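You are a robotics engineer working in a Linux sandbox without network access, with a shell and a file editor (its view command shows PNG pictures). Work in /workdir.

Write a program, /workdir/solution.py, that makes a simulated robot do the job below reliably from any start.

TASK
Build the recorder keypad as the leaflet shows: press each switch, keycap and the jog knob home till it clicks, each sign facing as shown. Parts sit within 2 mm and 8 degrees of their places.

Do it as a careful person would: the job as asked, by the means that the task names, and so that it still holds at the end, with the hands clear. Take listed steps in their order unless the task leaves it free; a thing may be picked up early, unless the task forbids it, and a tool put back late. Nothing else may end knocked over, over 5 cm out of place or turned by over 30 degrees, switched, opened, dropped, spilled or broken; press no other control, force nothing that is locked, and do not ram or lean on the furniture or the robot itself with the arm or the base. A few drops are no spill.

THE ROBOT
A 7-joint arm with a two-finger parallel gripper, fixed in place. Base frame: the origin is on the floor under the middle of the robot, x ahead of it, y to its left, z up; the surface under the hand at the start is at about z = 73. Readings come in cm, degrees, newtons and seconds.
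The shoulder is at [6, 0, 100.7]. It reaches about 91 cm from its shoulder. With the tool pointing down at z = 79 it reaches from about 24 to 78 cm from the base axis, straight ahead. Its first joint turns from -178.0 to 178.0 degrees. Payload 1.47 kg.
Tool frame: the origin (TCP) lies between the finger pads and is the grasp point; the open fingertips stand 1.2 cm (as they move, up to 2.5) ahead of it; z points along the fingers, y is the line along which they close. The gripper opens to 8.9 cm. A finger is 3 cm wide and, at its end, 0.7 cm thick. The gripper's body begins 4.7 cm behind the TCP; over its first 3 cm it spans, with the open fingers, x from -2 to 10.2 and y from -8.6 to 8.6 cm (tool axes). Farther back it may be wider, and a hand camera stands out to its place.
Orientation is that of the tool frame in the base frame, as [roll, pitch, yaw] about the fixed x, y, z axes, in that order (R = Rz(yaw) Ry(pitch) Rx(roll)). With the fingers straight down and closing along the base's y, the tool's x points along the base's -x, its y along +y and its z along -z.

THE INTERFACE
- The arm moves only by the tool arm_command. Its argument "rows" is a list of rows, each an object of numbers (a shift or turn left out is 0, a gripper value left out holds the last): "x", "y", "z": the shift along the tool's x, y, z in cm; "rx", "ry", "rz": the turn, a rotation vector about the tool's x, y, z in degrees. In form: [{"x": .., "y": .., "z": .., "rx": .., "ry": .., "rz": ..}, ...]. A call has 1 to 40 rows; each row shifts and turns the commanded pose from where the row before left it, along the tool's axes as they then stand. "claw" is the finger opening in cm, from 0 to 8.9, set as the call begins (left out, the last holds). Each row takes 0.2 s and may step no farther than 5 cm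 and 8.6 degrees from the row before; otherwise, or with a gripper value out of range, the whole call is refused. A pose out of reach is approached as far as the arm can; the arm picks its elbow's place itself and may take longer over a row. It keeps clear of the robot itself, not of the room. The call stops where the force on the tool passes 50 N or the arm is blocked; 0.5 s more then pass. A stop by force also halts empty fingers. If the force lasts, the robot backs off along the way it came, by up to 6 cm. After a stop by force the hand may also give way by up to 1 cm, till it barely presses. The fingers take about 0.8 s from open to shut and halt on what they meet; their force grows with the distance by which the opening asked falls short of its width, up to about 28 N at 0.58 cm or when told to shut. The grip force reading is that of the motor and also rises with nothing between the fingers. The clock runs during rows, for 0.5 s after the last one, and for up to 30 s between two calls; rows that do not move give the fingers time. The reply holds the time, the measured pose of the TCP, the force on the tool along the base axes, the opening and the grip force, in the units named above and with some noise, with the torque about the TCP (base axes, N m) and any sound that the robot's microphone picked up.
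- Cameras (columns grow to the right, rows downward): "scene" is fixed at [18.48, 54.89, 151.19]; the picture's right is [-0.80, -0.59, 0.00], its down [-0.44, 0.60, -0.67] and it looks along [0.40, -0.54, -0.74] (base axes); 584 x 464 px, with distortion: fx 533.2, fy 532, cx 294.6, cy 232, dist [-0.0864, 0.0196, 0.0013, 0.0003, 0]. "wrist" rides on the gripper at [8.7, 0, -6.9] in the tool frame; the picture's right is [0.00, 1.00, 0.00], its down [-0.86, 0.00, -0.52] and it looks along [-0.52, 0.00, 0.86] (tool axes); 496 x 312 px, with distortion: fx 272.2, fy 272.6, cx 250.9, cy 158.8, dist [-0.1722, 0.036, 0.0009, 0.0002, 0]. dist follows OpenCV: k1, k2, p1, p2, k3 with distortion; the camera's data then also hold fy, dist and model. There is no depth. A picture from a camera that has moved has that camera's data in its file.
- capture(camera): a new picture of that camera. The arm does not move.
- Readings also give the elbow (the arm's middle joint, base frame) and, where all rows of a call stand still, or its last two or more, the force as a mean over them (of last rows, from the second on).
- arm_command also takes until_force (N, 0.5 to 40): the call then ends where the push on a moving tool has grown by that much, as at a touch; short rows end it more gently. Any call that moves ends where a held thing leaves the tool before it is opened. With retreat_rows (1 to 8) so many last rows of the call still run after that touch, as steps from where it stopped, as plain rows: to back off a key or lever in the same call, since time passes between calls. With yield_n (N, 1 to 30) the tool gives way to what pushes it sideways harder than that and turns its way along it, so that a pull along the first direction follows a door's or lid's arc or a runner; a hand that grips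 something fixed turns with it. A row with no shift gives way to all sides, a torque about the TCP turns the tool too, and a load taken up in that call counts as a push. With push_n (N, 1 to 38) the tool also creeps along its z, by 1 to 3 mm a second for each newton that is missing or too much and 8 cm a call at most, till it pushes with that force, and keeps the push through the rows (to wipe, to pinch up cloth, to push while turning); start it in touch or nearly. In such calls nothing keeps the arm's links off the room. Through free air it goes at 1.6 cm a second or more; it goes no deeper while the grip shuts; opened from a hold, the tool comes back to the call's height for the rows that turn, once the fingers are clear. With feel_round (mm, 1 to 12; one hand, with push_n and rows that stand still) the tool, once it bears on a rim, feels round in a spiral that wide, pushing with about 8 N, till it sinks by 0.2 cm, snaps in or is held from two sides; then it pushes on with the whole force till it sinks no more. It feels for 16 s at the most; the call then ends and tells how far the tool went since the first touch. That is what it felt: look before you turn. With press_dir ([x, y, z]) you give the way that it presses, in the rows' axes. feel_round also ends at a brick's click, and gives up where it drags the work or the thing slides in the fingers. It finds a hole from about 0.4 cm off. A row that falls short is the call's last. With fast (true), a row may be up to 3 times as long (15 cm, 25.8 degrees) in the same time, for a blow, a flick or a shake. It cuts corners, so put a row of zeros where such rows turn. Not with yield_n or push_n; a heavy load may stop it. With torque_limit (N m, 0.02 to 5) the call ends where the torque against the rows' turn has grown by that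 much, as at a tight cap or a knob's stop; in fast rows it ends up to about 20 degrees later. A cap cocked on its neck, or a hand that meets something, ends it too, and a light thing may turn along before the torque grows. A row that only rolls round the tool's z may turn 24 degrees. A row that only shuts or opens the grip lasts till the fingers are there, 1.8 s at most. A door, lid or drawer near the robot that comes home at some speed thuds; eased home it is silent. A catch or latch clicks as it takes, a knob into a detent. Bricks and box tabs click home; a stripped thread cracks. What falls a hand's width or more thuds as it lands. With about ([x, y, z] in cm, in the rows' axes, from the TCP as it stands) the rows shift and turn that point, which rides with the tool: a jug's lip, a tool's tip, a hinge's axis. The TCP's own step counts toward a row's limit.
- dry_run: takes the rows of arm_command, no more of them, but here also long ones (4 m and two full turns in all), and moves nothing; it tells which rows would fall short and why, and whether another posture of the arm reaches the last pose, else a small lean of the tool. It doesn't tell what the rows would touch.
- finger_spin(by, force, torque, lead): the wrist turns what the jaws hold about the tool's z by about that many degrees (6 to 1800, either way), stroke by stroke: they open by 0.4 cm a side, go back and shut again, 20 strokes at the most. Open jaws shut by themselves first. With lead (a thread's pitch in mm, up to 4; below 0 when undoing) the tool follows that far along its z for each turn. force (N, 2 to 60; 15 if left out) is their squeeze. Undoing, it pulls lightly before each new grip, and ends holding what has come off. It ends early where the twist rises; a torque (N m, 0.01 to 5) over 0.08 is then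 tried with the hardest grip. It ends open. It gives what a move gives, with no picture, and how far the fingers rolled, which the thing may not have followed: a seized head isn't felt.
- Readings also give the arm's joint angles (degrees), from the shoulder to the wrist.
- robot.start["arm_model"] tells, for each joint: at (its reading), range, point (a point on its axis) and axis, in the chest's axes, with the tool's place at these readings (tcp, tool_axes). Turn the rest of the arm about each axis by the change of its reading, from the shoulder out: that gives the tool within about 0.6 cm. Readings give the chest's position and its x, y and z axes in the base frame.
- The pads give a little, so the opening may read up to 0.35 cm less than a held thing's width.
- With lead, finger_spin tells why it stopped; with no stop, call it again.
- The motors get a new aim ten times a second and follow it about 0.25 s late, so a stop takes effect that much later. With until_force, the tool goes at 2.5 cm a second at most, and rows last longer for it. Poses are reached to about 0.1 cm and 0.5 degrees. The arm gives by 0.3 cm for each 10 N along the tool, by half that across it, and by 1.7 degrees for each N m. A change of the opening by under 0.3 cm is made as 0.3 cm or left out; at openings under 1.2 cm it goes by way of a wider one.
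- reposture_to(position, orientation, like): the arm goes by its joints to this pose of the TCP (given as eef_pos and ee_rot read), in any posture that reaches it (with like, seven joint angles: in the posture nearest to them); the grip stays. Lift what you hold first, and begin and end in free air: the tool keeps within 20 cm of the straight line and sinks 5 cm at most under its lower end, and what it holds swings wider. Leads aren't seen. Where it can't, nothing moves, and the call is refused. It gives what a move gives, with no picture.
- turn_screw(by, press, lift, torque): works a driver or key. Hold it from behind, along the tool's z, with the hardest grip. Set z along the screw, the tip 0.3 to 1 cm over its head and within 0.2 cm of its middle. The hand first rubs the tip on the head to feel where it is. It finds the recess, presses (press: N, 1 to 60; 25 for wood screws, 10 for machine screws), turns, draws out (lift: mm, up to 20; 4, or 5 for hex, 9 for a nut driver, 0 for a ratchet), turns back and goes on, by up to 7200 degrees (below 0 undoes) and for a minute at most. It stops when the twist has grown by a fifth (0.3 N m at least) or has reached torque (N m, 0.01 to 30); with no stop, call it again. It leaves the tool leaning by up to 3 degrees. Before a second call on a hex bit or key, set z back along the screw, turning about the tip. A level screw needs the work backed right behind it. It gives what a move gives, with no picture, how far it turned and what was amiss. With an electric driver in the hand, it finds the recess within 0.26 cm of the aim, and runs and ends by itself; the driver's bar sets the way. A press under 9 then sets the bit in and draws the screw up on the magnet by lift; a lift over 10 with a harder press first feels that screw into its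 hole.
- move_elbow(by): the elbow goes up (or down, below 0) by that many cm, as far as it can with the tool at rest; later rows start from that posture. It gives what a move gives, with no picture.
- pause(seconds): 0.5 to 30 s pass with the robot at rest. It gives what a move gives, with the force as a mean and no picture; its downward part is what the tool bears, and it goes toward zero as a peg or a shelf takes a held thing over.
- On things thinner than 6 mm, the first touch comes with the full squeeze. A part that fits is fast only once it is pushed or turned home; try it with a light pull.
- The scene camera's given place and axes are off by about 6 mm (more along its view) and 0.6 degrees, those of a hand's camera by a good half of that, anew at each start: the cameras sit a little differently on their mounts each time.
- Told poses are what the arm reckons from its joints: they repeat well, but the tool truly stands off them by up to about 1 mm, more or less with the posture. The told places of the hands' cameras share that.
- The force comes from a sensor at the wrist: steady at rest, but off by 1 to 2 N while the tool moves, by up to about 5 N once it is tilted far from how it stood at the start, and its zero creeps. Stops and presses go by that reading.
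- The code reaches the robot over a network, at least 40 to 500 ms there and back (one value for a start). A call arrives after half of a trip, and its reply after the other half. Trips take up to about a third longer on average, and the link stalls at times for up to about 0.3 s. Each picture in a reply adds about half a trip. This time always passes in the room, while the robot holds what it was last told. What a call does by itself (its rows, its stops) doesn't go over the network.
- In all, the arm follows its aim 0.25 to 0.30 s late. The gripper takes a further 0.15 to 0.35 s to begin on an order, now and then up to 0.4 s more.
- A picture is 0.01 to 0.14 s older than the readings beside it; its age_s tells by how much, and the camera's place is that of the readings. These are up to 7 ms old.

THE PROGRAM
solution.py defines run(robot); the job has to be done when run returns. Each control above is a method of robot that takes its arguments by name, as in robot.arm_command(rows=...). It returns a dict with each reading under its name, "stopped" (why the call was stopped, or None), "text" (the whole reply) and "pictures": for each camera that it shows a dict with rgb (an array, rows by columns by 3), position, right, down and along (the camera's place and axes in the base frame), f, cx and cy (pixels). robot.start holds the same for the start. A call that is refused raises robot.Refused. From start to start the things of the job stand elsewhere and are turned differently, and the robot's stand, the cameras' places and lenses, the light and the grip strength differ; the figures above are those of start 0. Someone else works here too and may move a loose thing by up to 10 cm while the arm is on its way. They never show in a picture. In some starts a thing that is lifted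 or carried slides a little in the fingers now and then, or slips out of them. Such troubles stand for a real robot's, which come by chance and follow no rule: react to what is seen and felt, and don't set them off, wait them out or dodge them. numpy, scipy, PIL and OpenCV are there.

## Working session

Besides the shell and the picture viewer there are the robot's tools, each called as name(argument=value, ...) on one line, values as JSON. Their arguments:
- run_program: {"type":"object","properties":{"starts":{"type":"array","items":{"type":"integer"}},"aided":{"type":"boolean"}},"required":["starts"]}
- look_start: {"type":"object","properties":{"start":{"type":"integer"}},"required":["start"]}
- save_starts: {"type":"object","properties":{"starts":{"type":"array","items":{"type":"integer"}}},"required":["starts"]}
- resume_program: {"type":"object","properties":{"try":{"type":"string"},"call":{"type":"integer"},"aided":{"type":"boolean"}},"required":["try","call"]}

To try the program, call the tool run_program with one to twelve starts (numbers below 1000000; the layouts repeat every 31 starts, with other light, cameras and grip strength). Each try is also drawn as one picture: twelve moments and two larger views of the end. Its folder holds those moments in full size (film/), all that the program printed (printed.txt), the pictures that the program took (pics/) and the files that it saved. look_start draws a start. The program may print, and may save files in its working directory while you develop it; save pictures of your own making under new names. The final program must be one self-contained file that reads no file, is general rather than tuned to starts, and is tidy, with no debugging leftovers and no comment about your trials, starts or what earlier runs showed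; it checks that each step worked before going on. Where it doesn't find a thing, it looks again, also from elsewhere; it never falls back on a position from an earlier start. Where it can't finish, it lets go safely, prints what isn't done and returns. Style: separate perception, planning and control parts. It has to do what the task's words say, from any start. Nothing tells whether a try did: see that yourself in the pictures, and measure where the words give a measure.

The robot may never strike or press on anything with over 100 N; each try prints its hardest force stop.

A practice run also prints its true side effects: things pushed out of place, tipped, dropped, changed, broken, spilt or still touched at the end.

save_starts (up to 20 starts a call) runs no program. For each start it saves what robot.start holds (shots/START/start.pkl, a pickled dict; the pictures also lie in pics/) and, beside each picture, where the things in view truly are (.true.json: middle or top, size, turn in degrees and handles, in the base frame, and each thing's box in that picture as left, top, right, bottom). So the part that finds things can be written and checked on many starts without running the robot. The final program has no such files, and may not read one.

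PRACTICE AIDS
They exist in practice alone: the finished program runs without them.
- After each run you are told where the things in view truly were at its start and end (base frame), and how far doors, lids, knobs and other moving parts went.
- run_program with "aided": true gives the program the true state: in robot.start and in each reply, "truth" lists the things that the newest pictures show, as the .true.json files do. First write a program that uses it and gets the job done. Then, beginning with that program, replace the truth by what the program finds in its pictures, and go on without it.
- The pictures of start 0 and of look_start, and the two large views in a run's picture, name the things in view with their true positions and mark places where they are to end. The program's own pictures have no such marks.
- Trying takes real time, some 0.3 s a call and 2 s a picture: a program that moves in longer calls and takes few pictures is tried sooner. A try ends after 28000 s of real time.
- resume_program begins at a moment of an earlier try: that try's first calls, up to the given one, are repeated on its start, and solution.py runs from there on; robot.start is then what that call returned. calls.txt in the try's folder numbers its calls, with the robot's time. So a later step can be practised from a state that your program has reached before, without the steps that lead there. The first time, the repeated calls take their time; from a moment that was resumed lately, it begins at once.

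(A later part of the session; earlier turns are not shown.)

```bash
cd /workdir; cat src/c_parts.py src/c_search.py src/c_world.py
```

```text
# ======================================================================================
# Perception: the parts
# ======================================================================================

LENS_BLUR = 0.8      # in pixels
SIDE_SHADE = 0.53    # how much darker in tone a side is than a top
LEAST_SCORE = 0.5

# Tones of each material, as mean and spread.
MATERIALS = {
    "white": ((0.0, 0.01, 5.33), (0.08, 0.03, 0.19)),
    "grey": ((0.02, -0.015, 4.42), (0.11, 0.03, 0.22)),
    "black": ((0.08, -0.01, 4.06), (0.11, 0.03, 0.24)),
    "blue": ((0.88, -0.03, 4.6), (0.18, 0.03, 0.18)),
    "green": ((0.1, 0.52, 4.5), (0.12, 0.1, 0.18)),
    "yellow": ((-1.2, 0.41, 4.86), (0.24, 0.09, 0.18)),
    "olive": ((-0.9, 0.3, 4.15), (0.4, 0.14, 0.27)),
    "red": ((-0.93, -0.45, 4.44), (0.2, 0.08, 0.18)),
    "orange": ((-0.88, -0.11, 4.68), (0.24, 0.05, 0.3)),
    "gold": ((-1.12, 0.35, 4.76), (0.27, 0.09, 0.35)),
}


def density(tone, mean, scatter):
    return np.exp(-0.5 * np.sum(((tone - np.float32(mean)) / np.float32(scatter)) ** 2, axis=-1)) / (15.75 * np.prod(scatter))


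@dataclass
class Face:
    corners: np.ndarray    # counter-clockwise seen from outside
    material: str

    def __post_init__(self):
        area = np.cross(self.corners, np.roll(self.corners, -1, axis=0)).sum(axis=0) / 2
        self.area, self.normal, self.middle = np.linalg.norm(area), unit(area), self.corners.mean(axis=0)

    def holds(self, points):
        inward = np.cross(self.normal, np.roll(self.corners, -1, axis=0) - self.corners)
        within = np.all(np.sum((points[:, None] - self.corners) * inward, axis=-1) >= 0, axis=1)
        return within & (np.abs((points - self.middle) @ self.normal) < 0.09)

    def spots(self, spacing):
        """Points spread evenly over the face."""
        along = unit(self.corners[1] - self.corners[0])
        axes = np.array([along, np.cross(self.normal, along)])
        flat = (self.corners - self.middle) @ axes.T
        steps = [np.linspace(low, high, 2 * int((high - low) / spacing + 1.5) + 1)[1::2]
                 for low, high in zip(flat.min(axis=0), flat.max(axis=0))]
        points = self.middle + lattice(*steps) @ axes
        return points[self.holds(points)]


def prism(bottom, top, material):
    sides = [np.array([bottom[i - 1], bottom[i], top[i], top[i - 1]]) for i in range(len(top))]
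    return [Face(corners, material) for corners in (bottom[::-1], *sides, top)]


class Shape:
    """A part's looks: convex layers stacked along its z, from its foot up.

    `rests` are the tilts at which it lies still; `flips` and `quarters` keep its outline but not its looks.
    """

    def __init__(self, layers, rests, flips=(0,), quarters=(0,)):
        self.layers = layers
        self.rests = np.array([turn(yaw * Z) @ turn(tilt * Y) @ Z for tilt in rests for yaw in QUARTERS])
        self.lookalikes = [np.r_[0, 0, 0, np.radians(turn_vector(turn(flip * X) @ turn(yaw * Z)))]
                           for flip in flips for yaw in quarters]
        self.corners = np.vstack([face.corners for layer in layers for face in layer])
        self.height = self.corners[:, 2].max()
        self.middle = self.height / 2 * Z
        self.radius = np.linalg.norm(self.corners - self.middle, axis=1).max()
        faces = [face for layer in layers for face in layer]
        self.materials = sorted({face.material for face in faces})
        rows = []
        for face in faces:
            spots = face.spots(self.radius / 5)
            covered = np.any([other.holds(spots) & (other.area < face.area or other.normal @ face.normal < 0)
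                              for other in faces if abs(other.normal @ face.normal) > 0.99], axis=0)
            rows += [(spot - self.middle, face.normal * face.area / len(spots), self.materials.index(face.material))
                     for spot in spots[~covered]]
        self.spots, self.spot_areas, self.spot_materials = map(np.array, zip(*rows))
        self.main_material = self.materials[np.bincount(self.spot_materials, self.spot_areas[:, 2].clip(0)).argmax()]

    def seen_from(self, eye):
        """The faces turned to the eye, the hindmost first."""
        layers = sorted(self.layers, key=lambda layer: -abs(eye[2] - np.mean([f.middle[2] for f in layer])))
        return [face for layer in layers for face in layer if (eye - face.middle) @ face.normal > 0]


class Window:
    """The piece of a picture around a part, in which the part's shape is drawn and compared."""
    FINE = 4

    def __init__(self, picture, shape, pose):
        self.picture, self.shape = picture, shape
        self.to_camera = inverse(picture.camera)
        middle = apply(self.to_camera @ pose, shape.middle)
        self.scale = picture.focal[0] / max(middle[2], 5.0)
        self.size = 2 * int((shape.radius + 0.5) * self.scale + 4)
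        self.corner = np.round(picture.pixels(middle) - self.size / 2)
        self.grid = np.stack(np.meshgrid(*[np.arange(self.size)] * 2), axis=-1) + self.corner
        self.rgb, self.free = sample(picture.rgb, self.grid), sample(picture.free, self.grid)

    def faces(self, pose):
        return self.shape.seen_from(inverse(self.to_camera @ pose)[:3, 3])

    def draw(self, pose, faces, colours, sigma):
        """The faces in the given colours (four channels), blurred."""
        pixels = self.picture.pixels(apply(self.to_camera @ pose, np.vstack([f.corners for f in faces])))
        pixels = np.round(((pixels - self.corner + 0.5) * self.FINE - 0.5) * 16).astype(np.int32)
        canvas = np.zeros((self.size * self.FINE, self.size * self.FINE, 4), np.uint8)
        first = 0
        for face, colour in zip(faces, colours.tolist()):
            cv2.fillConvexPoly(canvas, pixels[first:first + len(face.corners)], colour, cv2.LINE_8, 4)
            first += len(face.corners)
        return blur(cv2.resize(canvas, (self.size, self.size), interpolation=cv2.INTER_AREA), sigma)

    def compare(self, pose, sigma):
        """Paints the faces as they are seen; gives the faces, their colours and what is left over."""
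        faces = self.faces(pose)
        labels = 255 * np.eye(len(faces), len(faces) + 3)
        cover = np.dstack([self.draw(pose, faces, labels[:, k:k + 4], np.hypot(sigma, LENS_BLUR))
                           for k in range(0, len(faces), 4)])[..., :len(faces)] / 255
        seen, open_share = blur(self.rgb, sigma), 1 - cover.sum(axis=-1, keepdims=True)
        behind = spread(self.rgb, (open_share[..., 0] > 0.985) * self.free, 2.5)
        rest = seen - open_share * behind
        design = (cover * self.free[..., None]).reshape(-1, len(faces))
        plain = design.T @ seen.reshape(-1, 3) / (design.sum(axis=0)[:, None] + 1e-3)
        colours = np.linalg.solve(design.T @ design + 0.5 * np.eye(len(faces)),
                                  design.T @ rest.reshape(-1, 3) + 0.5 * plain).clip(0, 255)
        self.last = faces, colours, behind, design.sum(axis=0)
        return (rest - cover @ colours.astype(np.float32)) * self.free[..., None]

    @cached_property
    def evidence(self):
        """For each of the part's materials, how much likelier it is at each pixel than the surroundings."""
        tone = sample(self.picture.tones, self.grid)
        around = disc(0.55 * self.size, 0, 48)[:, :2] + self.corner + self.size / 2
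        around = sample(self.picture.tones, around[None])[sample(self.picture.free, around[None]) > 0.99]
        around = around[density(around, *MATERIALS["orange"]) < 0.5]    # the stem of the next switch
        around = np.vstack([around, BOARD_TONES, WOOD_TONES])
        ground = np.mean([density(tone, one - 0.15 * Z, (0.09, 0.03, 0.3)) for one in around], axis=0)
        own = np.array([density(tone, mean - shade * SIDE_SHADE * Z, np.multiply(scatter, 1 + 0.35 * shade))
                        for mean, scatter in map(MATERIALS.get, self.shape.materials) for shade in (0, 1)])
        glare = self.rgb[..., 0] > 248
        return np.log((own + 0.2) / (ground + 0.2)).clip(np.where(glare, 0.5, -3), 3) * self.free

    def overflow(self, pose):
        """The evidence for the part's main colour just outside its outline, where there should be none."""
        faces = self.faces(pose)
        outside = self.draw(pose, faces, np.full((len(faces), 4), 255), LENS_BLUR)[..., 0] < 128
        gap = ndimage.distance_transform_edt(outside) / self.scale
        index = 2 * self.shape.materials.index(self.shape.main_material)
        sure = ndimage.binary_opening(self.evidence[index] > 2, iterations=2)
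        return 3 * np.sum(sure & (gap > 0.1) & (gap < 0.9)) / self.scale ** 2

    def scorer(self, centre):
        """A function that sums the evidence under many poses (turns and middles) at once."""
        evidence = np.pad(self.evidence, ((0, 0), (1, 1), (1, 1)))
        origin = self.picture.project(centre)
        flatten = (self.picture.project(centre + 0.1 * np.eye(3)) - origin).T / 0.1
        toward = unit(self.picture.camera[:3, 3] - centre)
        shape = self.shape

        def score(turns, middles):
            pixels = flatten @ turns @ shape.spots.T + ((middles - centre) @ flatten.T + origin - self.corner)[..., None]
            columns, rows = np.moveaxis((pixels + 1.5).clip(0, self.size + 1).astype(int), 1, 0)
            areas = np.maximum(toward @ turns @ shape.spot_areas.T, 0)
            shaded = turns[:, 2] @ unit(shape.spot_areas).T < 0.5
            return np.sum(areas * evidence[2 * shape.spot_materials + shaded, rows, columns], axis=1)
        return score

    def motion(self, pose, twists):
        """How fast the part's visible surface moves in the picture along each twist."""
        toward = unit(inverse(self.to_camera @ pose)[:3, 3])
        share = np.maximum(self.shape.spot_areas @ toward, 0)
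        rest, *moved = (self.picture.project(apply(turned_about(pose, self.shape.middle, 0.01 * twist),
                                                   self.shape.spots + self.shape.middle))
                        for twist in (np.zeros(6), *twists))
        return ((moved - rest) * np.sqrt(share / share.sum())[:, None] / 0.01).reshape(len(twists), -1)

    def slopes(self, pose, sigma, steps):
        faces, colours, behind, _ = self.last
        colours = np.column_stack([colours, np.full(len(faces), 255)])
        columns = []
        for step in steps:
            change = np.subtract(*(self.draw(turned_about(pose, self.shape.middle, way * step), faces, colours,
                                             np.hypot(sigma, LENS_BLUR)) for way in (1, -1))) / 2
            columns.append(((change[..., :3] - change[..., 3:] / 255 * behind) * self.free[..., None]).ravel())
        return np.column_stack(columns)


def turned_about(pose, point, twist):
    """Like nudged, with the turn about a point of the posed thing."""
    return nudged(pose @ make_pose(position=point), twist) @ make_pose(position=-point)


def refine(pictures, shape, pose, freedom=np.eye(6), sigmas=(1.8, 1.2, 0.8, 0.7, 0.7, 0.7)):
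    """Moves a part's pose till its drawing matches the pictures.

    Each row of `freedom` is a twist about the part's middle along which it may move.
    """
    windows = [Window(picture, shape, pose) for picture in pictures]
    motion = np.hstack([window.motion(pose, freedom) for window in windows])
    strengths, ways = np.linalg.eigh(motion @ motion.T / len(windows))
    steps = 0.6 * (ways / np.sqrt(strengths + 9)).T @ freedom    # each moves the drawing by about 0.6 px
    start, gone = pose, np.zeros(len(steps))
    for sigma in sigmas:
        error = np.concatenate([window.compare(pose, sigma).ravel() for window in windows])
        slopes = np.vstack([window.slopes(pose, sigma, steps) for window in windows])
        weighted = slopes.T / (400 + 4 * error ** 2)
        change = np.linalg.solve(weighted @ slopes + 0.1 * np.eye(len(steps)), weighted @ error - 0.1 * gone)
        gone += np.clip(1.5 * change, -2, 2)
        pose = turned_about(start, shape.middle, gone @ steps)
    return pose


def misfit(windows, pose):
    return sum(np.log1p(np.sum(window.compare(pose, 0.7) ** 2, axis=-1) / 400).sum() for window in windows)


def search(pictures, shape, centre, count, effort=1.0):
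    """The likeliest few poses of a part whose middle is near `centre`, each with its score."""
    scorers = [Window(picture, shape, make_pose(position=centre - shape.middle)).scorer(centre)
               for picture in pictures]
    chance = np.random.default_rng(0)
    upright = turn(np.outer(np.arange(0, 360, 7), Z))
    turns = np.vstack([upright, Rotation.random(int(1200 * effort), chance).as_matrix()])
    middles = np.tile(centre, (len(turns), 1))
    scores = sum(score(turns, middles) for score in scorers)
    kept = np.r_[np.argsort(-scores)[:int(36 * effort)], np.argsort(-scores[:len(upright)])[:3]]
    turns, middles = turns[kept], middles[kept]
    for stride in np.geomspace(0.2, 0.04, 9):
        jolts = chance.normal(0, stride, (len(kept), 24, 6))
        jolts[:, 0] = 0
        turns = np.repeat(turns, 24, axis=0) @ turn(np.degrees(jolts[..., 3:]).reshape(-1, 3))
        middles = (middles[:, None] + jolts[..., :3]).reshape(-1, 3)
        scores = sum(score(turns, middles) for score in scorers)
        best = scores.reshape(-1, 24).argmax(axis=1) + 24 * np.arange(len(kept))
        turns, middles, scores = turns[best], middles[best], scores[best]
    found = []
    for index in np.argsort(-scores):
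        axes = turn(np.degrees(shape.lookalikes)[:, 3:])[..., 2] @ turns[index].T
        if len(found) < count and all(np.max(axes @ pose[:3, 2]) < 0.95 for pose, _ in found):
            found.append((make_pose(turns[index], middles[index] - turns[index] @ shape.middle),
                          scores[index] / len(pictures)))
    return found


def arrow(tail, tip, half):
    corners = np.array([[tail, half, 0], [tail, -half, 0], [tip, 0, 0]])
    return corners if tip > tail else corners[::-1]


def cap_shape(material, ink, *marks):
    body = prism(square(0.84, 0.05), square(0.86, 1.05), material)
    return Shape([body + [Face(mark + 1.13 * Z, ink) for mark in marks]], (0, 90, 180), (0, 180), QUARTERS)


# Edges are rounded, so the shapes are drawn a little smaller than the parts measure.
SHAPES = {
    "switch": Shape([prism(disc(0.19, 0, 8), disc(0.19, 0.33, 8), "grey"),
                     prism(square(0.665, 0.33), square(0.665, 0.83), "white"),
                     prism(square(0.745, 0.83), square(0.745, 1.6), "grey"),
                     prism(square(0.345, 1.6), square(0.345, 1.66), "orange"),
                     prism(disc(0.22, 1.66, 4), disc(0.22, 2.0, 4), "orange")], (0, 30, 90, 150)),
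    "white": cap_shape("white", "grey", arrow(0.41, -0.06, 0.285), arrow(0.01, -0.455, 0.285)),
    "blue": cap_shape("blue", "white", arrow(-0.41, 0.06, 0.285), arrow(-0.01, 0.455, 0.285)),
    "black": cap_shape("black", "white", square(0.29, 0)),
    "green": cap_shape("green", "white", arrow(-0.23, 0.42, 0.37)),
    "yellow": cap_shape("yellow", "olive", rectangle(0.1, 0.32, x=-0.19), rectangle(0.1, 0.32, x=0.19)),
    "red": cap_shape("red", "white", disc(0.34, 0)),
    "knob": Shape([prism(disc(2.08, 0.03, 24), disc(2.08, 1.47, 24), "black") + [Face(disc(1.83, 1.53, 24), "gold")]],
                  (0, 180), (0, 180)),
}


@dataclass(eq=False)
class Part:
    kind: str
    pose: np.ndarray
    resting: bool = False    # it lies on a level surface, so its tilt is known exactly
    score: float = 0.0

    @property
    def middle(self):
        return apply(self.pose, SHAPES[self.kind].middle)

    def blocks(self):
        fit, shape = FITS[self.kind], SHAPES[self.kind]
        body, stem = np.array([[fit.width, fit.width, fit.band[1]], [0.5, 0.5, shape.height]]) / 2
        return [Block(self.pose @ make_pose(position=half[2] * Z), half) for half in (body, stem)]


def veil(picture, blocks):
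    """The pixels that show the blocks."""
    mask = np.zeros(picture.free.shape, np.uint8)
    for block, piece in itertools.product(blocks, lattice(*[np.arange(-7, 8, 2) / 8] * 2, [0])):
        corners = (piece + lattice([-1, 1], [-1, 1], [-8, 8]) / 8) * block.half
        cv2.fillConvexPoly(mask, picture.outline(apply(block.pose, corners)), 1)
    return cv2.dilate(mask, np.ones((5, 5), np.uint8)) > 0


def floor_under(points, blocks):
    return np.max([blocks[name].top_under(points) for name in ("board", "holder", "case")], axis=0)


def lay_out_things(pictures, plan, blocks):
    """A plan of whatever lies on the desk, the board, the holder or the case."""
    floor = floor_under(plan.points(BOARD_Z), blocks)
    odd, coloured = [], []
    for picture in pictures:
        ground = is_like(picture, WOOD_TONES) | is_like(picture, BOARD_TONES) & veil(picture, [blocks["board"]])
        neutral = np.all(np.abs(picture.tones[..., :2] - (0.04, 0)) < (0.3, 0.1), axis=-1)
        pale = neutral & (picture.tones[..., 2] > 4.45) & veil(picture, [blocks["holder"], blocks["case"]])
        odd.append(~ground & ~pale)
        coloured.append(~ground & ~neutral & ~is_like(picture, BOARD_TONES))
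    odd, coloured = (plan.lay_out(pictures, images, floor + 0.7)[0] for images in (odd, coloured))
    points = plan.points(floor)
    holes = np.vstack([apply(blocks["case"].pose, KEY_PLACES), apply(blocks["holder"].pose, POCKET_PLACES)])
    at_hole = np.any([np.linalg.norm(plan.xy - hole[:2], axis=-1) < 1.2 for hole in holes], axis=0)
    along = apply(inverse(blocks["board"].pose), points)[..., 0]
    on_desk = (np.abs(along) < DESK_HALF_WIDTH - 1.5) & (blocks["leaflet"].distance(points) > 0.2)
    return np.where(at_hole, np.minimum(4 * blur(coloured, 1), 1), odd) * on_desk


def best_views(pictures, point, blocks, count=3):
    """The nearest few pictures that have a clear sight of the point."""
    def clear(picture):
        ray = point + np.outer(np.arange(1.5, 8, 0.5), unit(picture.camera[:3, 3] - point))
        return picture.shows(point) and clearance(ray, blocks.values()) > 0.2
    return sorted(filter(clear, pictures), key=lambda picture: np.linalg.norm(picture.camera[:3, 3] - point))[:count]


def likely_kinds(views, point):
    """The kinds of part whose main colour is seen at the point."""
    ball = point + lattice(*[np.linspace(-0.5, 0.5, 5)] * 3)
    tone = np.hstack([sample(view.tones, view.project(ball)[None]) for view in views])
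    fits = np.array([density(tone, mean - SIDE_SHADE / 3 * Z, np.multiply(scatter, 1.4))
                     for mean, scatter in MATERIALS.values()])
    share = dict(zip(MATERIALS, np.mean(fits > 0.15 * fits.max(axis=0) + 0.01, axis=(1, 2))))
    share["grey"] += share["white"]    # a switch on its head shows only its white base
    return [kind for kind, shape in SHAPES.items() if share[shape.main_material] > 0.12]


def guess_parts(views, point):
    """What may lie at the point: a rough pose and a score for each kind that has the colours seen there."""
    guesses = []
    for kind in likely_kinds(views, point) if views else ():
        (pose, score), = search(views, SHAPES[kind], point, 1, effort=0.3)
        if score > LEAST_SCORE:
            overflow = np.mean([Window(view, SHAPES[kind], pose).overflow(pose) for view in views])
            guesses.append(Part(kind, pose, score=score - 3 * overflow))
    return [part for part in guesses if part.score > LEAST_SCORE]


def find_parts(pictures, plan, things, blocks):
    """Guesses for all things in a plan, the best first."""
    things = things * ndimage.binary_opening(things > 0.3, np.ones((3, 3)))
    peaks = blur(things, 0.45 / Plan.CELL) + 0.3 * blur(things, 1.2 / Plan.CELL)
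    guesses = []
    for xy in plan.xy[(peaks == ndimage.maximum_filter(peaks, 7)) & (peaks > 0.5)]:
        point = np.r_[xy, 0.7 + np.mean(floor_under(np.r_[xy, BOARD_Z] + square(0.5, 0), blocks))]
        guesses += guess_parts(best_views(pictures, point, blocks), point)
    return sorted(guesses, key=lambda part: -part.score)


def level_freedom(pose):
    """The twists that shift a part or turn it about the vertical."""
    return np.vstack([np.hstack([pose[:3, :3], np.zeros((3, 3))]), np.r_[0, 0, 0, pose[2, :3]]])


def is_on_floor(shape, pose, blocks):
    corners = apply(pose, shape.corners)
    floor = floor_under(apply(pose, shape.middle), blocks)
    floors = [floor, floor - POCKET_DEPTH] if floor > BOARD_Z + 0.5 else [floor]
    return np.min(np.abs(corners[:, 2].min() - 0.05 - np.array(floors))) < 0.22


def best_lookalike(windows, pose, twists):
    """Of the poses that share the part's outline, the one that matches its looks."""
    return min((turned_about(pose, windows[0].shape.middle, twist) for twist in twists),
               key=lambda other: misfit(windows, other))


def locate(pictures, kind, centre, blocks):
    """The exact pose of a part from close pictures; one that rests on a level surface is preferred."""
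    shape = SHAPES[kind]
    found = search(pictures, shape, centre, 3)
    windows = [Window(picture, shape, found[0][0]) for picture in pictures]
    options = []
    for rough, score in found:
        free = refine(pictures, shape, best_lookalike(windows, rough, shape.lookalikes), sigmas=(1.8, 1.2, 0.8))
        free = refine(pictures, shape, best_lookalike(windows, free, shape.lookalikes), sigmas=(0.8, 0.7, 0.7))
        options.append((1.15 * misfit(windows, free) + 100, Part(kind, free, False, score)))
        for up in shape.rests[shape.rests @ free[2, :3] > np.cos(np.radians(22))]:
            pose = turned_about(free, shape.middle, np.r_[0, 0, 0, np.radians(swing(up, free[2, :3]))])
            pose = refine(pictures, shape, pose, level_freedom(pose), (1.5, 1.0, 0.7))
            if is_on_floor(shape, pose, blocks):
                pose = best_lookalike(windows, pose, shape.lookalikes)
                pose = refine(pictures, shape, pose, level_freedom(pose), (0.8, 0.7, 0.7))
                options.append((misfit(windows, pose), Part(kind, pose, True, score)))
    return min(options, key=lambda option: option[0])[1]


def confirm(pictures, guess, blocks):
    """The exact pose of a guessed part, or None if close pictures do not show such a part."""
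    guesses = guess_parts(pictures, guess.middle)
    least = max(1.0, 0.6 * max((other.score for other in guesses), default=0))
    borne_out = [other for other in guesses if other.kind == guess.kind and other.score > least]
    return locate(pictures, guess.kind, borne_out[0].middle, blocks) if borne_out else None


def sight(picture, part, freedom=None):
    """The part as one more picture shows it; unless told otherwise, it keeps its height and tilt.

    Its score tells how much worse the drawing matches a little to any side, which is 1 on bare ground.
    """
    shape = SHAPES[part.kind]
    freedom = level_freedom(part.pose)[[0, 1, 3]] if freedom is None else freedom
    pose = refine([picture], shape, part.pose, freedom, (2.5, 1.8, 1.2, 0.8, 0.7, 0.7, 0.7))
    windows = [Window(picture, shape, pose)]
    beside = min(misfit(windows, shifted(pose, picture.camera[:3, :3] @ step)) for step in disc(0.18, 0, 4))
    return Part(part.kind, pose, part.resting, (beside + 20) / (misfit(windows, pose) + 20))


def is_where_expected(seen, expected, slack, angle_slack=8):
    angle = np.linalg.norm(turn_vector(expected.pose[:3, :3].T @ seen.pose[:3, :3]))
    return (seen.score > 1.06 and np.linalg.norm(seen.middle - expected.middle) < slack
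            and (angle < angle_slack or seen.kind == "knob"))


def has_slid(picture, held):
    """Whether a part no longer lies between the fingers as it was taken."""
    expected = Part(held.kind, picture.tool @ held.pose)
    freedom = np.array([np.r_[held.pose[0, :3], 0, 0, 0], np.r_[0, 0, 0, held.pose[1, :3]]])
    return not is_where_expected(sight(picture, expected, freedom), expected, 0.15, 15)


class Scene:
    """What is known of the desk: the bench, the case, and the loose and the fitted parts."""

    def __init__(self, bench, case):
        self.bench, self.case = bench, case
        self.steps_done = 0
        self.loose = []
        self.mistaken = []                 # guesses that a close look did not bear out
        self.occupied = np.zeros((0, 2))   # places that were not seen to be bare

    def fixed(self):
        return dict(self.bench.blocks(), case=block_under(self.case, CASE_HALF))

    def seat(self, kind, place):
        return self.case @ make_pose(position=place + FITS[kind].home * Z)

    def fitted(self):
        return [Part(kind, self.seat(kind, place)) for kind, place in STEPS[:self.steps_done]]

    def shaft(self):
        return Block(self.case @ make_pose(position=SHAFT_PLACE + 0.55 * Z), np.array([0.3, 0.3, 0.55]))

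    def blocks(self):
        parts = self.loose + self.fitted()
        return [*self.fixed().values(), self.shaft(), *(block for part in parts for block in part.blocks())]

    def take_stock(self, pictures):
        """Finds the loose parts anew; each cap takes its best guess, and the switches the places left."""
        plan, fixed = Plan(), self.fixed()
        things = lay_out_things(pictures, plan, fixed)
        _, seen = plan.lay_out(pictures, [picture.free for picture in pictures], BOARD_Z)
        self.occupied = plan.xy[(blur(things, 1) > 0.6) | (seen == 0)]
        wanted = [kind for kind, _ in STEPS[self.steps_done:]]
        fitted, self.loose = self.fitted(), []
        for guess in sorted(find_parts(pictures, plan, things, fixed), key=lambda part: part.kind == "switch"):
            rivals = [(part, 0.8 * SHAPES[part.kind].radius) for part in self.loose + fitted]
            rivals += [(part, 1.5) for part in self.mistaken if part.kind == guess.kind]
            taken = any(np.linalg.norm(part.middle - guess.middle) < reach for part, reach in rivals)
            is_shaft = guess.kind != "knob" and self.shaft().distance(guess.middle) < 0.6
            if guess.kind in wanted and not taken and not is_shaft:
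                self.loose.append(guess)
                if guess.kind != "switch":
                    wanted.remove(guess.kind)

    def follow_case(self, pictures):
        """Corrects the case's pose by close pictures; False if it is no longer about there."""
        pose, share = fit_edges(pictures, self.case, case_edges(self.steps_done),
                                (0.3, 0.3, 0.05, 0.004, 0.004, 0.03))
        if share > 0.4:
            self.case = pose
        return share > 0.4
```

```bash
cd /workdir; cat src/d_kinematics.py src/e_room.py src/f_grasp.py
```

```text
# ======================================================================================
# Planning
# ======================================================================================


class Kinematics:
    """Tells which tool poses the arm reaches comfortably, with its elbow up."""

    def __init__(self, start):
        model = start["arm_model"]
        self.chest = make_pose(np.array(start["chest axes"]).T, start["chest position"])
        self.zero = np.array(model["at"])
        self.points = np.array(model["point"])
        self.axes = unit(np.array(model["axis"]))
        self.tool = make_pose(np.array(model["tool_axes"]).T, model["tcp"])
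        self.low, self.high = np.array(model["range"]).T + [[12], [-12]]
        self.low[3] = 42.0    # the elbow stays bent
        self.low[5] = 12.0    # the wrist does not flip
        self.shoulder = apply(self.chest, self.points[0])
        self.wrist = apply(inverse(self.tool), self.points[6])
        self.span = np.linalg.norm(np.diff(self.points[[0, 3, 5, 6]], axis=0), axis=1).sum()

    def azimuth(self, position):
        return bearing(position - self.shoulder)

    def forward(self, joints):
        """The tool pose, and a point on and the direction of each joint's axis."""
        frame, points, axes = self.chest, [], []
        for point, axis, angle in zip(self.points, self.axes, np.radians(joints - self.zero)):
            points.append(apply(frame, point))
            axes.append(frame[:3, :3] @ axis)
            rotation = cv2.Rodrigues(axis * angle)[0]
            frame = frame @ make_pose(rotation, point - rotation @ point)
        return frame @ self.tool, np.array(points), np.array(axes)

    def posture(self, pose, strict=True):
        """Joint angles for the pose, or None where it is out of reach or, if strict, near a limit."""
        if np.linalg.norm(apply(pose, self.wrist) - self.shoulder) > self.span:
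            return None
        azimuth = self.azimuth(apply(pose, [0, 0, -20]))
        roll = wrap(azimuth - heading_of(pose))
        joints = np.array([azimuth, 35.0, 0.0, 90.0, 0.0, 55.0, roll])
        for _ in range(30):
            reached, points, axes = self.forward(joints)
            error = np.r_[pose[:3, 3] - reached[:3, 3],
                          20 * cv2.Rodrigues(pose[:3, :3] @ reached[:3, :3].T)[0].ravel()]
            if np.linalg.norm(error) < 0.05:
                joints[6] = wrap(joints[6])
                in_range = np.all((joints > self.low) & (joints < self.high))
                return joints if not strict or (in_range and points[5, 2] > DESK_Z + 11) else None
            jacobian = np.vstack([np.cross(axes, reached[:3, 3] - points).T, 20 * axes.T])
            jacobian[:, 2] = 0
            step = np.degrees(jacobian.T @ np.linalg.solve(jacobian @ jacobian.T + np.eye(6), error))
            joints = joints + step * min(1.0, 20 / np.abs(step).max())
        return None


def heading_of(pose):
    """Where the camera's side of the tool would face if the tool were set upright."""
    return bearing(turn(swing(pose[:3, 2], -Z)) @ pose[:3, 0])


def straight_path(start, goal, step, turn_step=7.5):
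    """Poses along a straight move, without the start."""
    rotation = turn_vector(start[:3, :3].T @ goal[:3, :3])
    shift = goal[:3, 3] - start[:3, 3]
    count = int(max(np.linalg.norm(shift) / step, np.linalg.norm(rotation) / turn_step)) + 1
    return [make_pose(start[:3, :3] @ turn(rotation * share), start[:3, 3] + shift * share)
            for share in np.arange(1, count + 1) / count]


def rolling_path(start, goal, roll, step):
    """Like straight_path, but the heading changes the way round that is nearest to `roll`."""
    headings = np.array([heading_of(start), heading_of(goal)])
    change = roll + wrap(headings[1] - headings[0] - roll)
    lean, last_lean = swing(-Z, start[:3, 2]), swing(-Z, goal[:3, 2])
    shift = goal[:3, 3] - start[:3, 3]
    count = int(max(np.linalg.norm(shift) / step,
                    (abs(change) + np.linalg.norm(last_lean - lean)) / 8.4)) + 1
    return [make_pose(turn(lean + (last_lean - lean) * share)
                      @ pointing_down(headings[0] + change * share), start[:3, 3] + shift * share)
            for share in np.arange(1, count + 1) / count]


def hand_clearance(tool, opening, blocks):
    points = np.vstack([finger_points(opening)[::3], body_points(opening)])
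    return clearance(apply(tool, points + tip_depth(opening) * Z), blocks)


def at_travel_height(tool):
    """The pose lifted till the hand passes over everything that lies on the desk."""
    room = hand_clearance(tool, 3.0, [])
    return shifted(tool, max(0.0, TRAVEL_HEIGHT - room) * Z)


def view_along(target, axes, ray, kinematics, blocks, distance=13.0):
    """The tool pose with these axes whose camera sees the target along a ray (tool axes), or None."""
    side = -axes @ unit(np.array(ray))
    view = make_pose(axes, target - axes @ CAMERA_IN_TOOL)
    rise = at_travel_height(view)[2, 3] - view[2, 3]
    view = shifted(view, side * max(distance, rise / max(side[2], 0.3)))
    return view if hand_clearance(view, 6.0, blocks) > 1.8 and kinematics.posture(view) is not None else None


def plan_sweep(places, headings, height, kinematics, blocks):
    """Views straight down on the places, with the first heading that is within reach."""
    views = []
    for place in places:
        inward = -turn(kinematics.azimuth(place) * Z) @ X
        tries = (view_along(place + pull * inward, pointing_down(heading, 31), (-0.6, 0, 1), kinematics, blocks, height)
                 for pull in range(0, 20, 3) for heading in headings)
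        views += itertools.islice((view for view in tries if view is not None), 1)
    return views


def plan_survey(board, tool, round_number, kinematics, blocks):
    """A pass along the board, from its nearer end, that also shows the desk around it; each round differs."""
    along = np.linspace(37, -37, 8) * np.copysign(1, apply(inverse(board), tool[:3, 3])[0])
    away, height = ((2, 25), (5, 27), (-5, 27))[round_number % 3]
    side = np.copysign(1, wrap(heading_of(tool) - bearing(board[:3, 1])))
    headings = bearing(board[:3, 1]) + side * np.array([90, 70, 50, 30, 10])
    return plan_sweep(apply(board, lattice(along, [away], [0])), headings, height, kinematics, blocks)


def plan_circuit(target, tool, kinematics, blocks):
    """Views of one point with the hand turned and leant in many ways."""
    side = np.copysign(1, heading_of(tool))
    views = [view_along(target, pointing_down(kinematics.azimuth(target) + side * roll, pitch), (-0.45, 0, 1),
                        kinematics, blocks, 18.0)
             for roll, pitch in ((135, 20), (90, 0), (30, 5), (-45, 10), (-90, 30), (-90, 0))]
    return [view for view in views if view is not None]


def plan_aim(target, tool, kinematics, blocks):
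    """A view of the target with the hand turned as it will work there, so that its errors cancel."""
    rays = unit(lattice([-0.24, -0.36, -0.5, -0.65], [0, 0.3, -0.3, 0.55, -0.55], [1]))
    for ray in sorted(rays, key=lambda ray: tool[2, :3] @ ray):
        sight_line = target - np.outer(np.arange(2.2, 8, 0.5), tool[:3, :3] @ ray)
        view = view_along(target, tool[:3, :3], ray, kinematics, blocks)
        if view is not None and clearance(sight_line, blocks) > 0.5:
            return view
    return at_travel_height(tool)


def plan_views(target, tool, kinematics, blocks, count):
    """Tool poses from which the hand's camera sees the target from clearly different sides."""
    azimuth = kinematics.azimuth(target)
    roll_now = wrap(heading_of(tool) - kinematics.azimuth(tool[:3, 3]))
    sides = [Z] + [turn((azimuth + around) * Z) @ turn(slant * Y) @ Z
                   for slant in (28, 45) for around in range(0, 360, 30)]
    sides = [side for side in sides
             if clearance(target + np.outer(np.arange(2.2, 8, 0.5), side), blocks) > 0.7]
    rays = [unit(np.array([-ahead, aside, 1.0])) for ahead in (0.22, 0.5, 0.72)
            for aside in (-0.45, 0.0, 0.45)]
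    options = []
    for roll in (roll_now, *range(-150, 151, 60)):
        upright = pointing_down(azimuth + roll)
        for side, ray in itertools.product(sides, rays):
            lean = np.degrees(np.arccos(np.clip(-side @ upright @ ray, -1, 1)))
            slant = np.degrees(np.arccos(side[2]))
            if lean < 40:
                cost = lean + 0.3 * abs(roll - roll_now) + max(0.0, slant - 30) * 1.5
                options.append((cost, side, upright, ray))
    views, taken = [], []
    for _, side, upright, ray in sorted(options, key=lambda option: option[0]):
        if any(side @ other > np.cos(np.radians(27)) for other in taken):
            continue
        view = view_along(target, turn(swing(upright @ ray, -side)) @ upright, ray, kinematics, blocks)
        if view is not None:
            views.append(view)
            taken.append(side)
            if len(views) == count:
                break
    return views


def plan_travel(start, joints, goal, kinematics, blocks):
    """A path between two poses at travel height that keeps the wrist within its range."""
    roll = (joints[6] - kinematics.posture(goal, strict=False)[6]
            + kinematics.azimuth(goal[:3, 3]) - kinematics.azimuth(start[:3, 3]))
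    for pull in (0.0, 5.0, 10.0, 16.0):
        first, last = (shifted(end, pull * (0.15 * Z - turn(kinematics.azimuth(end[:3, 3]) * Z) @ X))
                       for end in (start, goal))
        path = rolling_path(first, last, roll, TRAVEL_STEP)
        if all(hand_clearance(pose, 6.0, blocks) > 1.4
               and kinematics.posture(pose, strict=False) is not None for pose in path[1:-1:3]):
            break
    if pull:
        path = straight_path(start, first, TRAVEL_STEP) + path + straight_path(last, goal, TRAVEL_STEP)
    return path


@dataclass
class Transfer:
    """How a part is taken and where it is let go, as poses of the tool."""
    grasp: np.ndarray
    release: np.ndarray
    width: float
    opening: float
    final: bool = False    # it ends in the part's seat


def finger_room(axes, tips, width, opening, blocks):
    """How clear the fingers stay while they close, for each place (n, 3) of the fingertips."""
    points = np.vstack([finger_points(width)[::2], finger_points(opening)]) @ axes.T
    return clearance(tips[:, None] + points, [block for block in blocks if block.distance(tips).min() < 5.5])


def tool_at(axes, tips, width):
    return make_pose(axes, tips - tip_depth(width) * axes[:, 2])


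def is_usable(tool, opening, kinematics, blocks):
    """Whether the hand can come down to the pose."""
    body = apply(tool, body_points(opening) + tip_depth(opening) * Z)
    return clearance(body, blocks) > 0.8 and all(
        kinematics.posture(pose) is not None for pose in (tool, at_travel_height(tool)))


def plan_fitting(part, seat, kinematics, blocks):
    """A square grasp from the part's top with which it goes straight into its seat, or None."""
    if not part.resting or tilt_of(part.pose) > 45:
        return None
    fit, options = FITS[part.kind], []
    for facing, spin in itertools.product((0, 180), range(0, 360, fit.period)):
        ends = part.pose, seat @ make_pose(turn(spin * Z), fit.loose * Z)
        axes = pointing_down(facing - spin)
        rolls = [wrap(bearing(end[:3, :3] @ axes[:, 0]) - kinematics.azimuth(end[:3, 3])) for end in ends]
        effort = (abs(rolls[0] - rolls[1]) + abs(rolls[0]) + abs(rolls[1])) / 600
        places = lattice([0, 0.3, -0.3, 0.6, -0.6], [0], [0, -0.12, -0.24])
        tips = fit.tip * Z + places @ axes.T
        for gap, gap_cost in FINGER_GAPS:
            opening = fit.width + 2 * gap
            room = np.minimum(*(finger_room(end[:3, :3] @ axes, apply(end, tips), fit.width, opening, blocks)
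                                for end in ends))
            cost = np.abs(places) @ [0.5, 0, 2.5] + 12 * np.maximum(0.2 - room, 0) + 99 * (room < LEAST_ROOM)
            tool = tool_at(axes, tips[cost.argmin()], fit.width)
            options.append((cost.min() + gap_cost + effort, Transfer(*(end @ tool for end in ends), fit.width, opening, True)))
    for cost, transfer in sorted(options, key=lambda option: option[0]):
        if cost < 99 and all(is_usable(tool, transfer.opening, kinematics, blocks)
                             for tool in (transfer.grasp, transfer.release)):
            return transfer
    return None


def gripped_points(kind):
    """Points that fill the piece of a part that the pads can bear on."""
    fit = FITS[kind]
    heights, across = np.linspace(*fit.band, 7), np.linspace(-fit.width / 2, fit.width / 2, 11)
    if kind == "knob":
        return np.vstack([disc(fit.width / 2, z, 72) for z in heights])
    return lattice(across, across, heights)


def ways_to_turn(part):
    """Tool axes for a grasp, each with a turn that leaves the part as upright as it was or more so.

    The cheapest come first; those that do not close on two flat sides are the last resort.
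    """
    sides = [part.pose[:3, :3] @ turn(yaw * Z) @ X for yaw in range(0, 360, min(FITS[part.kind].period, 90))]
    lines = [(line, [turn(tilt * line) @ part.pose[:3, 2] for tilt in (0, 28, -28, 90, -90)] + [Z], 0)
             for line in sides if abs(line[2]) < 0.65]
    lines += [(turn(yaw * Z) @ X, [Z], 6) for yaw in bearing(part.pose[:3, 2]) + np.arange(0, 360, 22.5)]
    ways = []
    for (line, ups, cost), pitch in itertools.product(lines, range(-30, 61, 10)):
        down = unit(line[2] * line - Z)
        axes = np.column_stack([np.cross(line, down), line, down]) @ turn(pitch * Y)
        for up in ups:
            tilt, *leans = np.degrees(np.arccos(np.clip([up @ part.pose[:3, 2], -axes[2, 2], -up @ axes[:, 2]], -1, 1)))
            if max(leans) < 63:
                to_do = np.interp(tilt, (0, 30, 50, 90, 180), (0, 0.4, 2.5, 3, 6)) + 2 * abs(up @ line)
                ways.append((cost + to_do + np.sum(np.square(leans)) / 3000, axes, turn(swing(up, Z))))
    return sorted(ways, key=lambda way: way[0])


def best_hold(part, axes, righting, blocks):
    """Where the fingertips best go, clear of all around and of the floor once the part is righted.

    Gives the cost, their place, the part's width and the opening.
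    """
    gripped = apply(part.pose, gripped_points(part.kind))
    body = (gripped - gripped.mean(axis=0)) @ axes
    whole = np.vstack([body, (apply(part.pose, SHAPES[part.kind].corners) - gripped.mean(axis=0)) @ axes])
    low, high = whole[:, 1].min(), whole[:, 1].max()
    places = lattice(np.arange(-1.4, 1.5, 0.2), [(low + high) / 2], np.arange(-0.6, 1.01, 0.08))
    on_pad = [(np.abs(side[:, 0] - places[:, :1]) < FINGER_HALF_WIDTH - 0.1) & (side[:, 2] < places[:, 2:])
              for side in (whole[whole[:, 1] < low + 0.03], whole[whole[:, 1] > high - 0.03])]
    share = np.minimum(*(side.mean(axis=1) for side in on_pad))
    up = righting[2] @ axes
    over_floor = places @ up + np.min(finger_points(high - low + 1) @ up) - np.min(whole @ up)
    kept = (share > 0.22) & (over_floor > 0.04)
    options = [(np.inf,) * 4]
    for gap, gap_cost in FINGER_GAPS if kept.any() else ():
        tips = gripped.mean(axis=0) + places[kept] @ axes.T
        room = finger_room(axes, tips, high - low, high - low + 2 * gap, blocks)
        cost = (gap_cost + 4 * np.maximum(0.7 - share[kept], 0) + 8 * np.maximum(0.2 - room, 0)
                + 0.1 * np.abs(places[kept, 0]) + np.where(room < LEAST_ROOM, np.inf, 0))
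        options.append((cost.min(), tips[cost.argmin()], high - low, high - low + 2 * gap))
    return min(options, key=lambda option: option[0])


def plan_staging(part, spot, kinematics, blocks):
    """A transfer to a free spot that turns the part toward upright on the way, or None."""
    least, best = np.inf, None
    for cost, axes, righting in ways_to_turn(part):
        if cost > least:
            break
        if kinematics.posture(tool_at(axes, part.middle, 2.0), strict=False) is None:
            continue
        hold_cost, tips, width, opening = best_hold(part, axes, righting, blocks)
        if cost + hold_cost >= least or not is_usable(tool_at(axes, tips, width), opening, kinematics, blocks):
            continue
        grasp = tool_at(axes, tips, width)
        foot = np.min((apply(part.pose, SHAPES[part.kind].corners) - part.middle) @ righting[2])
        side = np.copysign(1, wrap(heading_of(grasp) - kinematics.azimuth(part.middle)))
        for roll in side * np.array([45, -45, 20, 70, -70, 125, -125]):
            rotation = turn((kinematics.azimuth(spot) + roll - heading_of(make_pose(righting @ axes))) * Z) @ righting
            release = make_pose(rotation, spot - foot * Z) @ shifted(grasp, -part.middle)
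            if is_usable(release, opening, kinematics, blocks):
                least, best = cost + hold_cost, Transfer(grasp, release, width, opening)
                break
    return best


def plan_parking(held, spot, kinematics):
    """The upright tool pose at which a held part stands on the spot."""
    axes = pointing_down(kinematics.azimuth(spot) + 45)
    return make_pose(axes, spot + apply(held.pose, SHAPES[held.kind].corners)[:, 2].max() * Z)


def free_spot(scene, near, kinematics):
    """A level, bare place within easy reach, on the way from `near` to the case."""
    fixed = scene.fixed()
    spots = np.array([kinematics.shoulder * (1, 1, 0) + turn(azimuth * Z) @ (reach, 0, BOARD_Z)
                      for reach in range(36, 57, 2) for azimuth in range(-45, 46, 3)])
    floors = floor_under(spots[:, None] + disc(4.0, 0), fixed)
    spots[:, 2] = floors[:, 0]
    room = np.min([fixed[name].distance(spots) for name in ("case", "holder", "leaflet")]
                  + [np.linalg.norm(spots - part.middle, axis=1) - 1.5 for part in scene.loose]
                  + [KDTree(scene.occupied).query(spots[:, :2])[0]], axis=0)
    along = np.abs(apply(inverse(scene.bench.board), spots)[:, 0])
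    way = np.linalg.norm(spots - near, axis=1) + 2 * np.linalg.norm(spots - scene.case[:3, 3], axis=1)
    unfit = (np.ptp(floors, axis=1) > 0.1) | (along > DESK_HALF_WIDTH - 15)
    return spots[np.argmin(way + 30 * np.maximum(6.5 - room, 0) + 1000 * unfit)]
```

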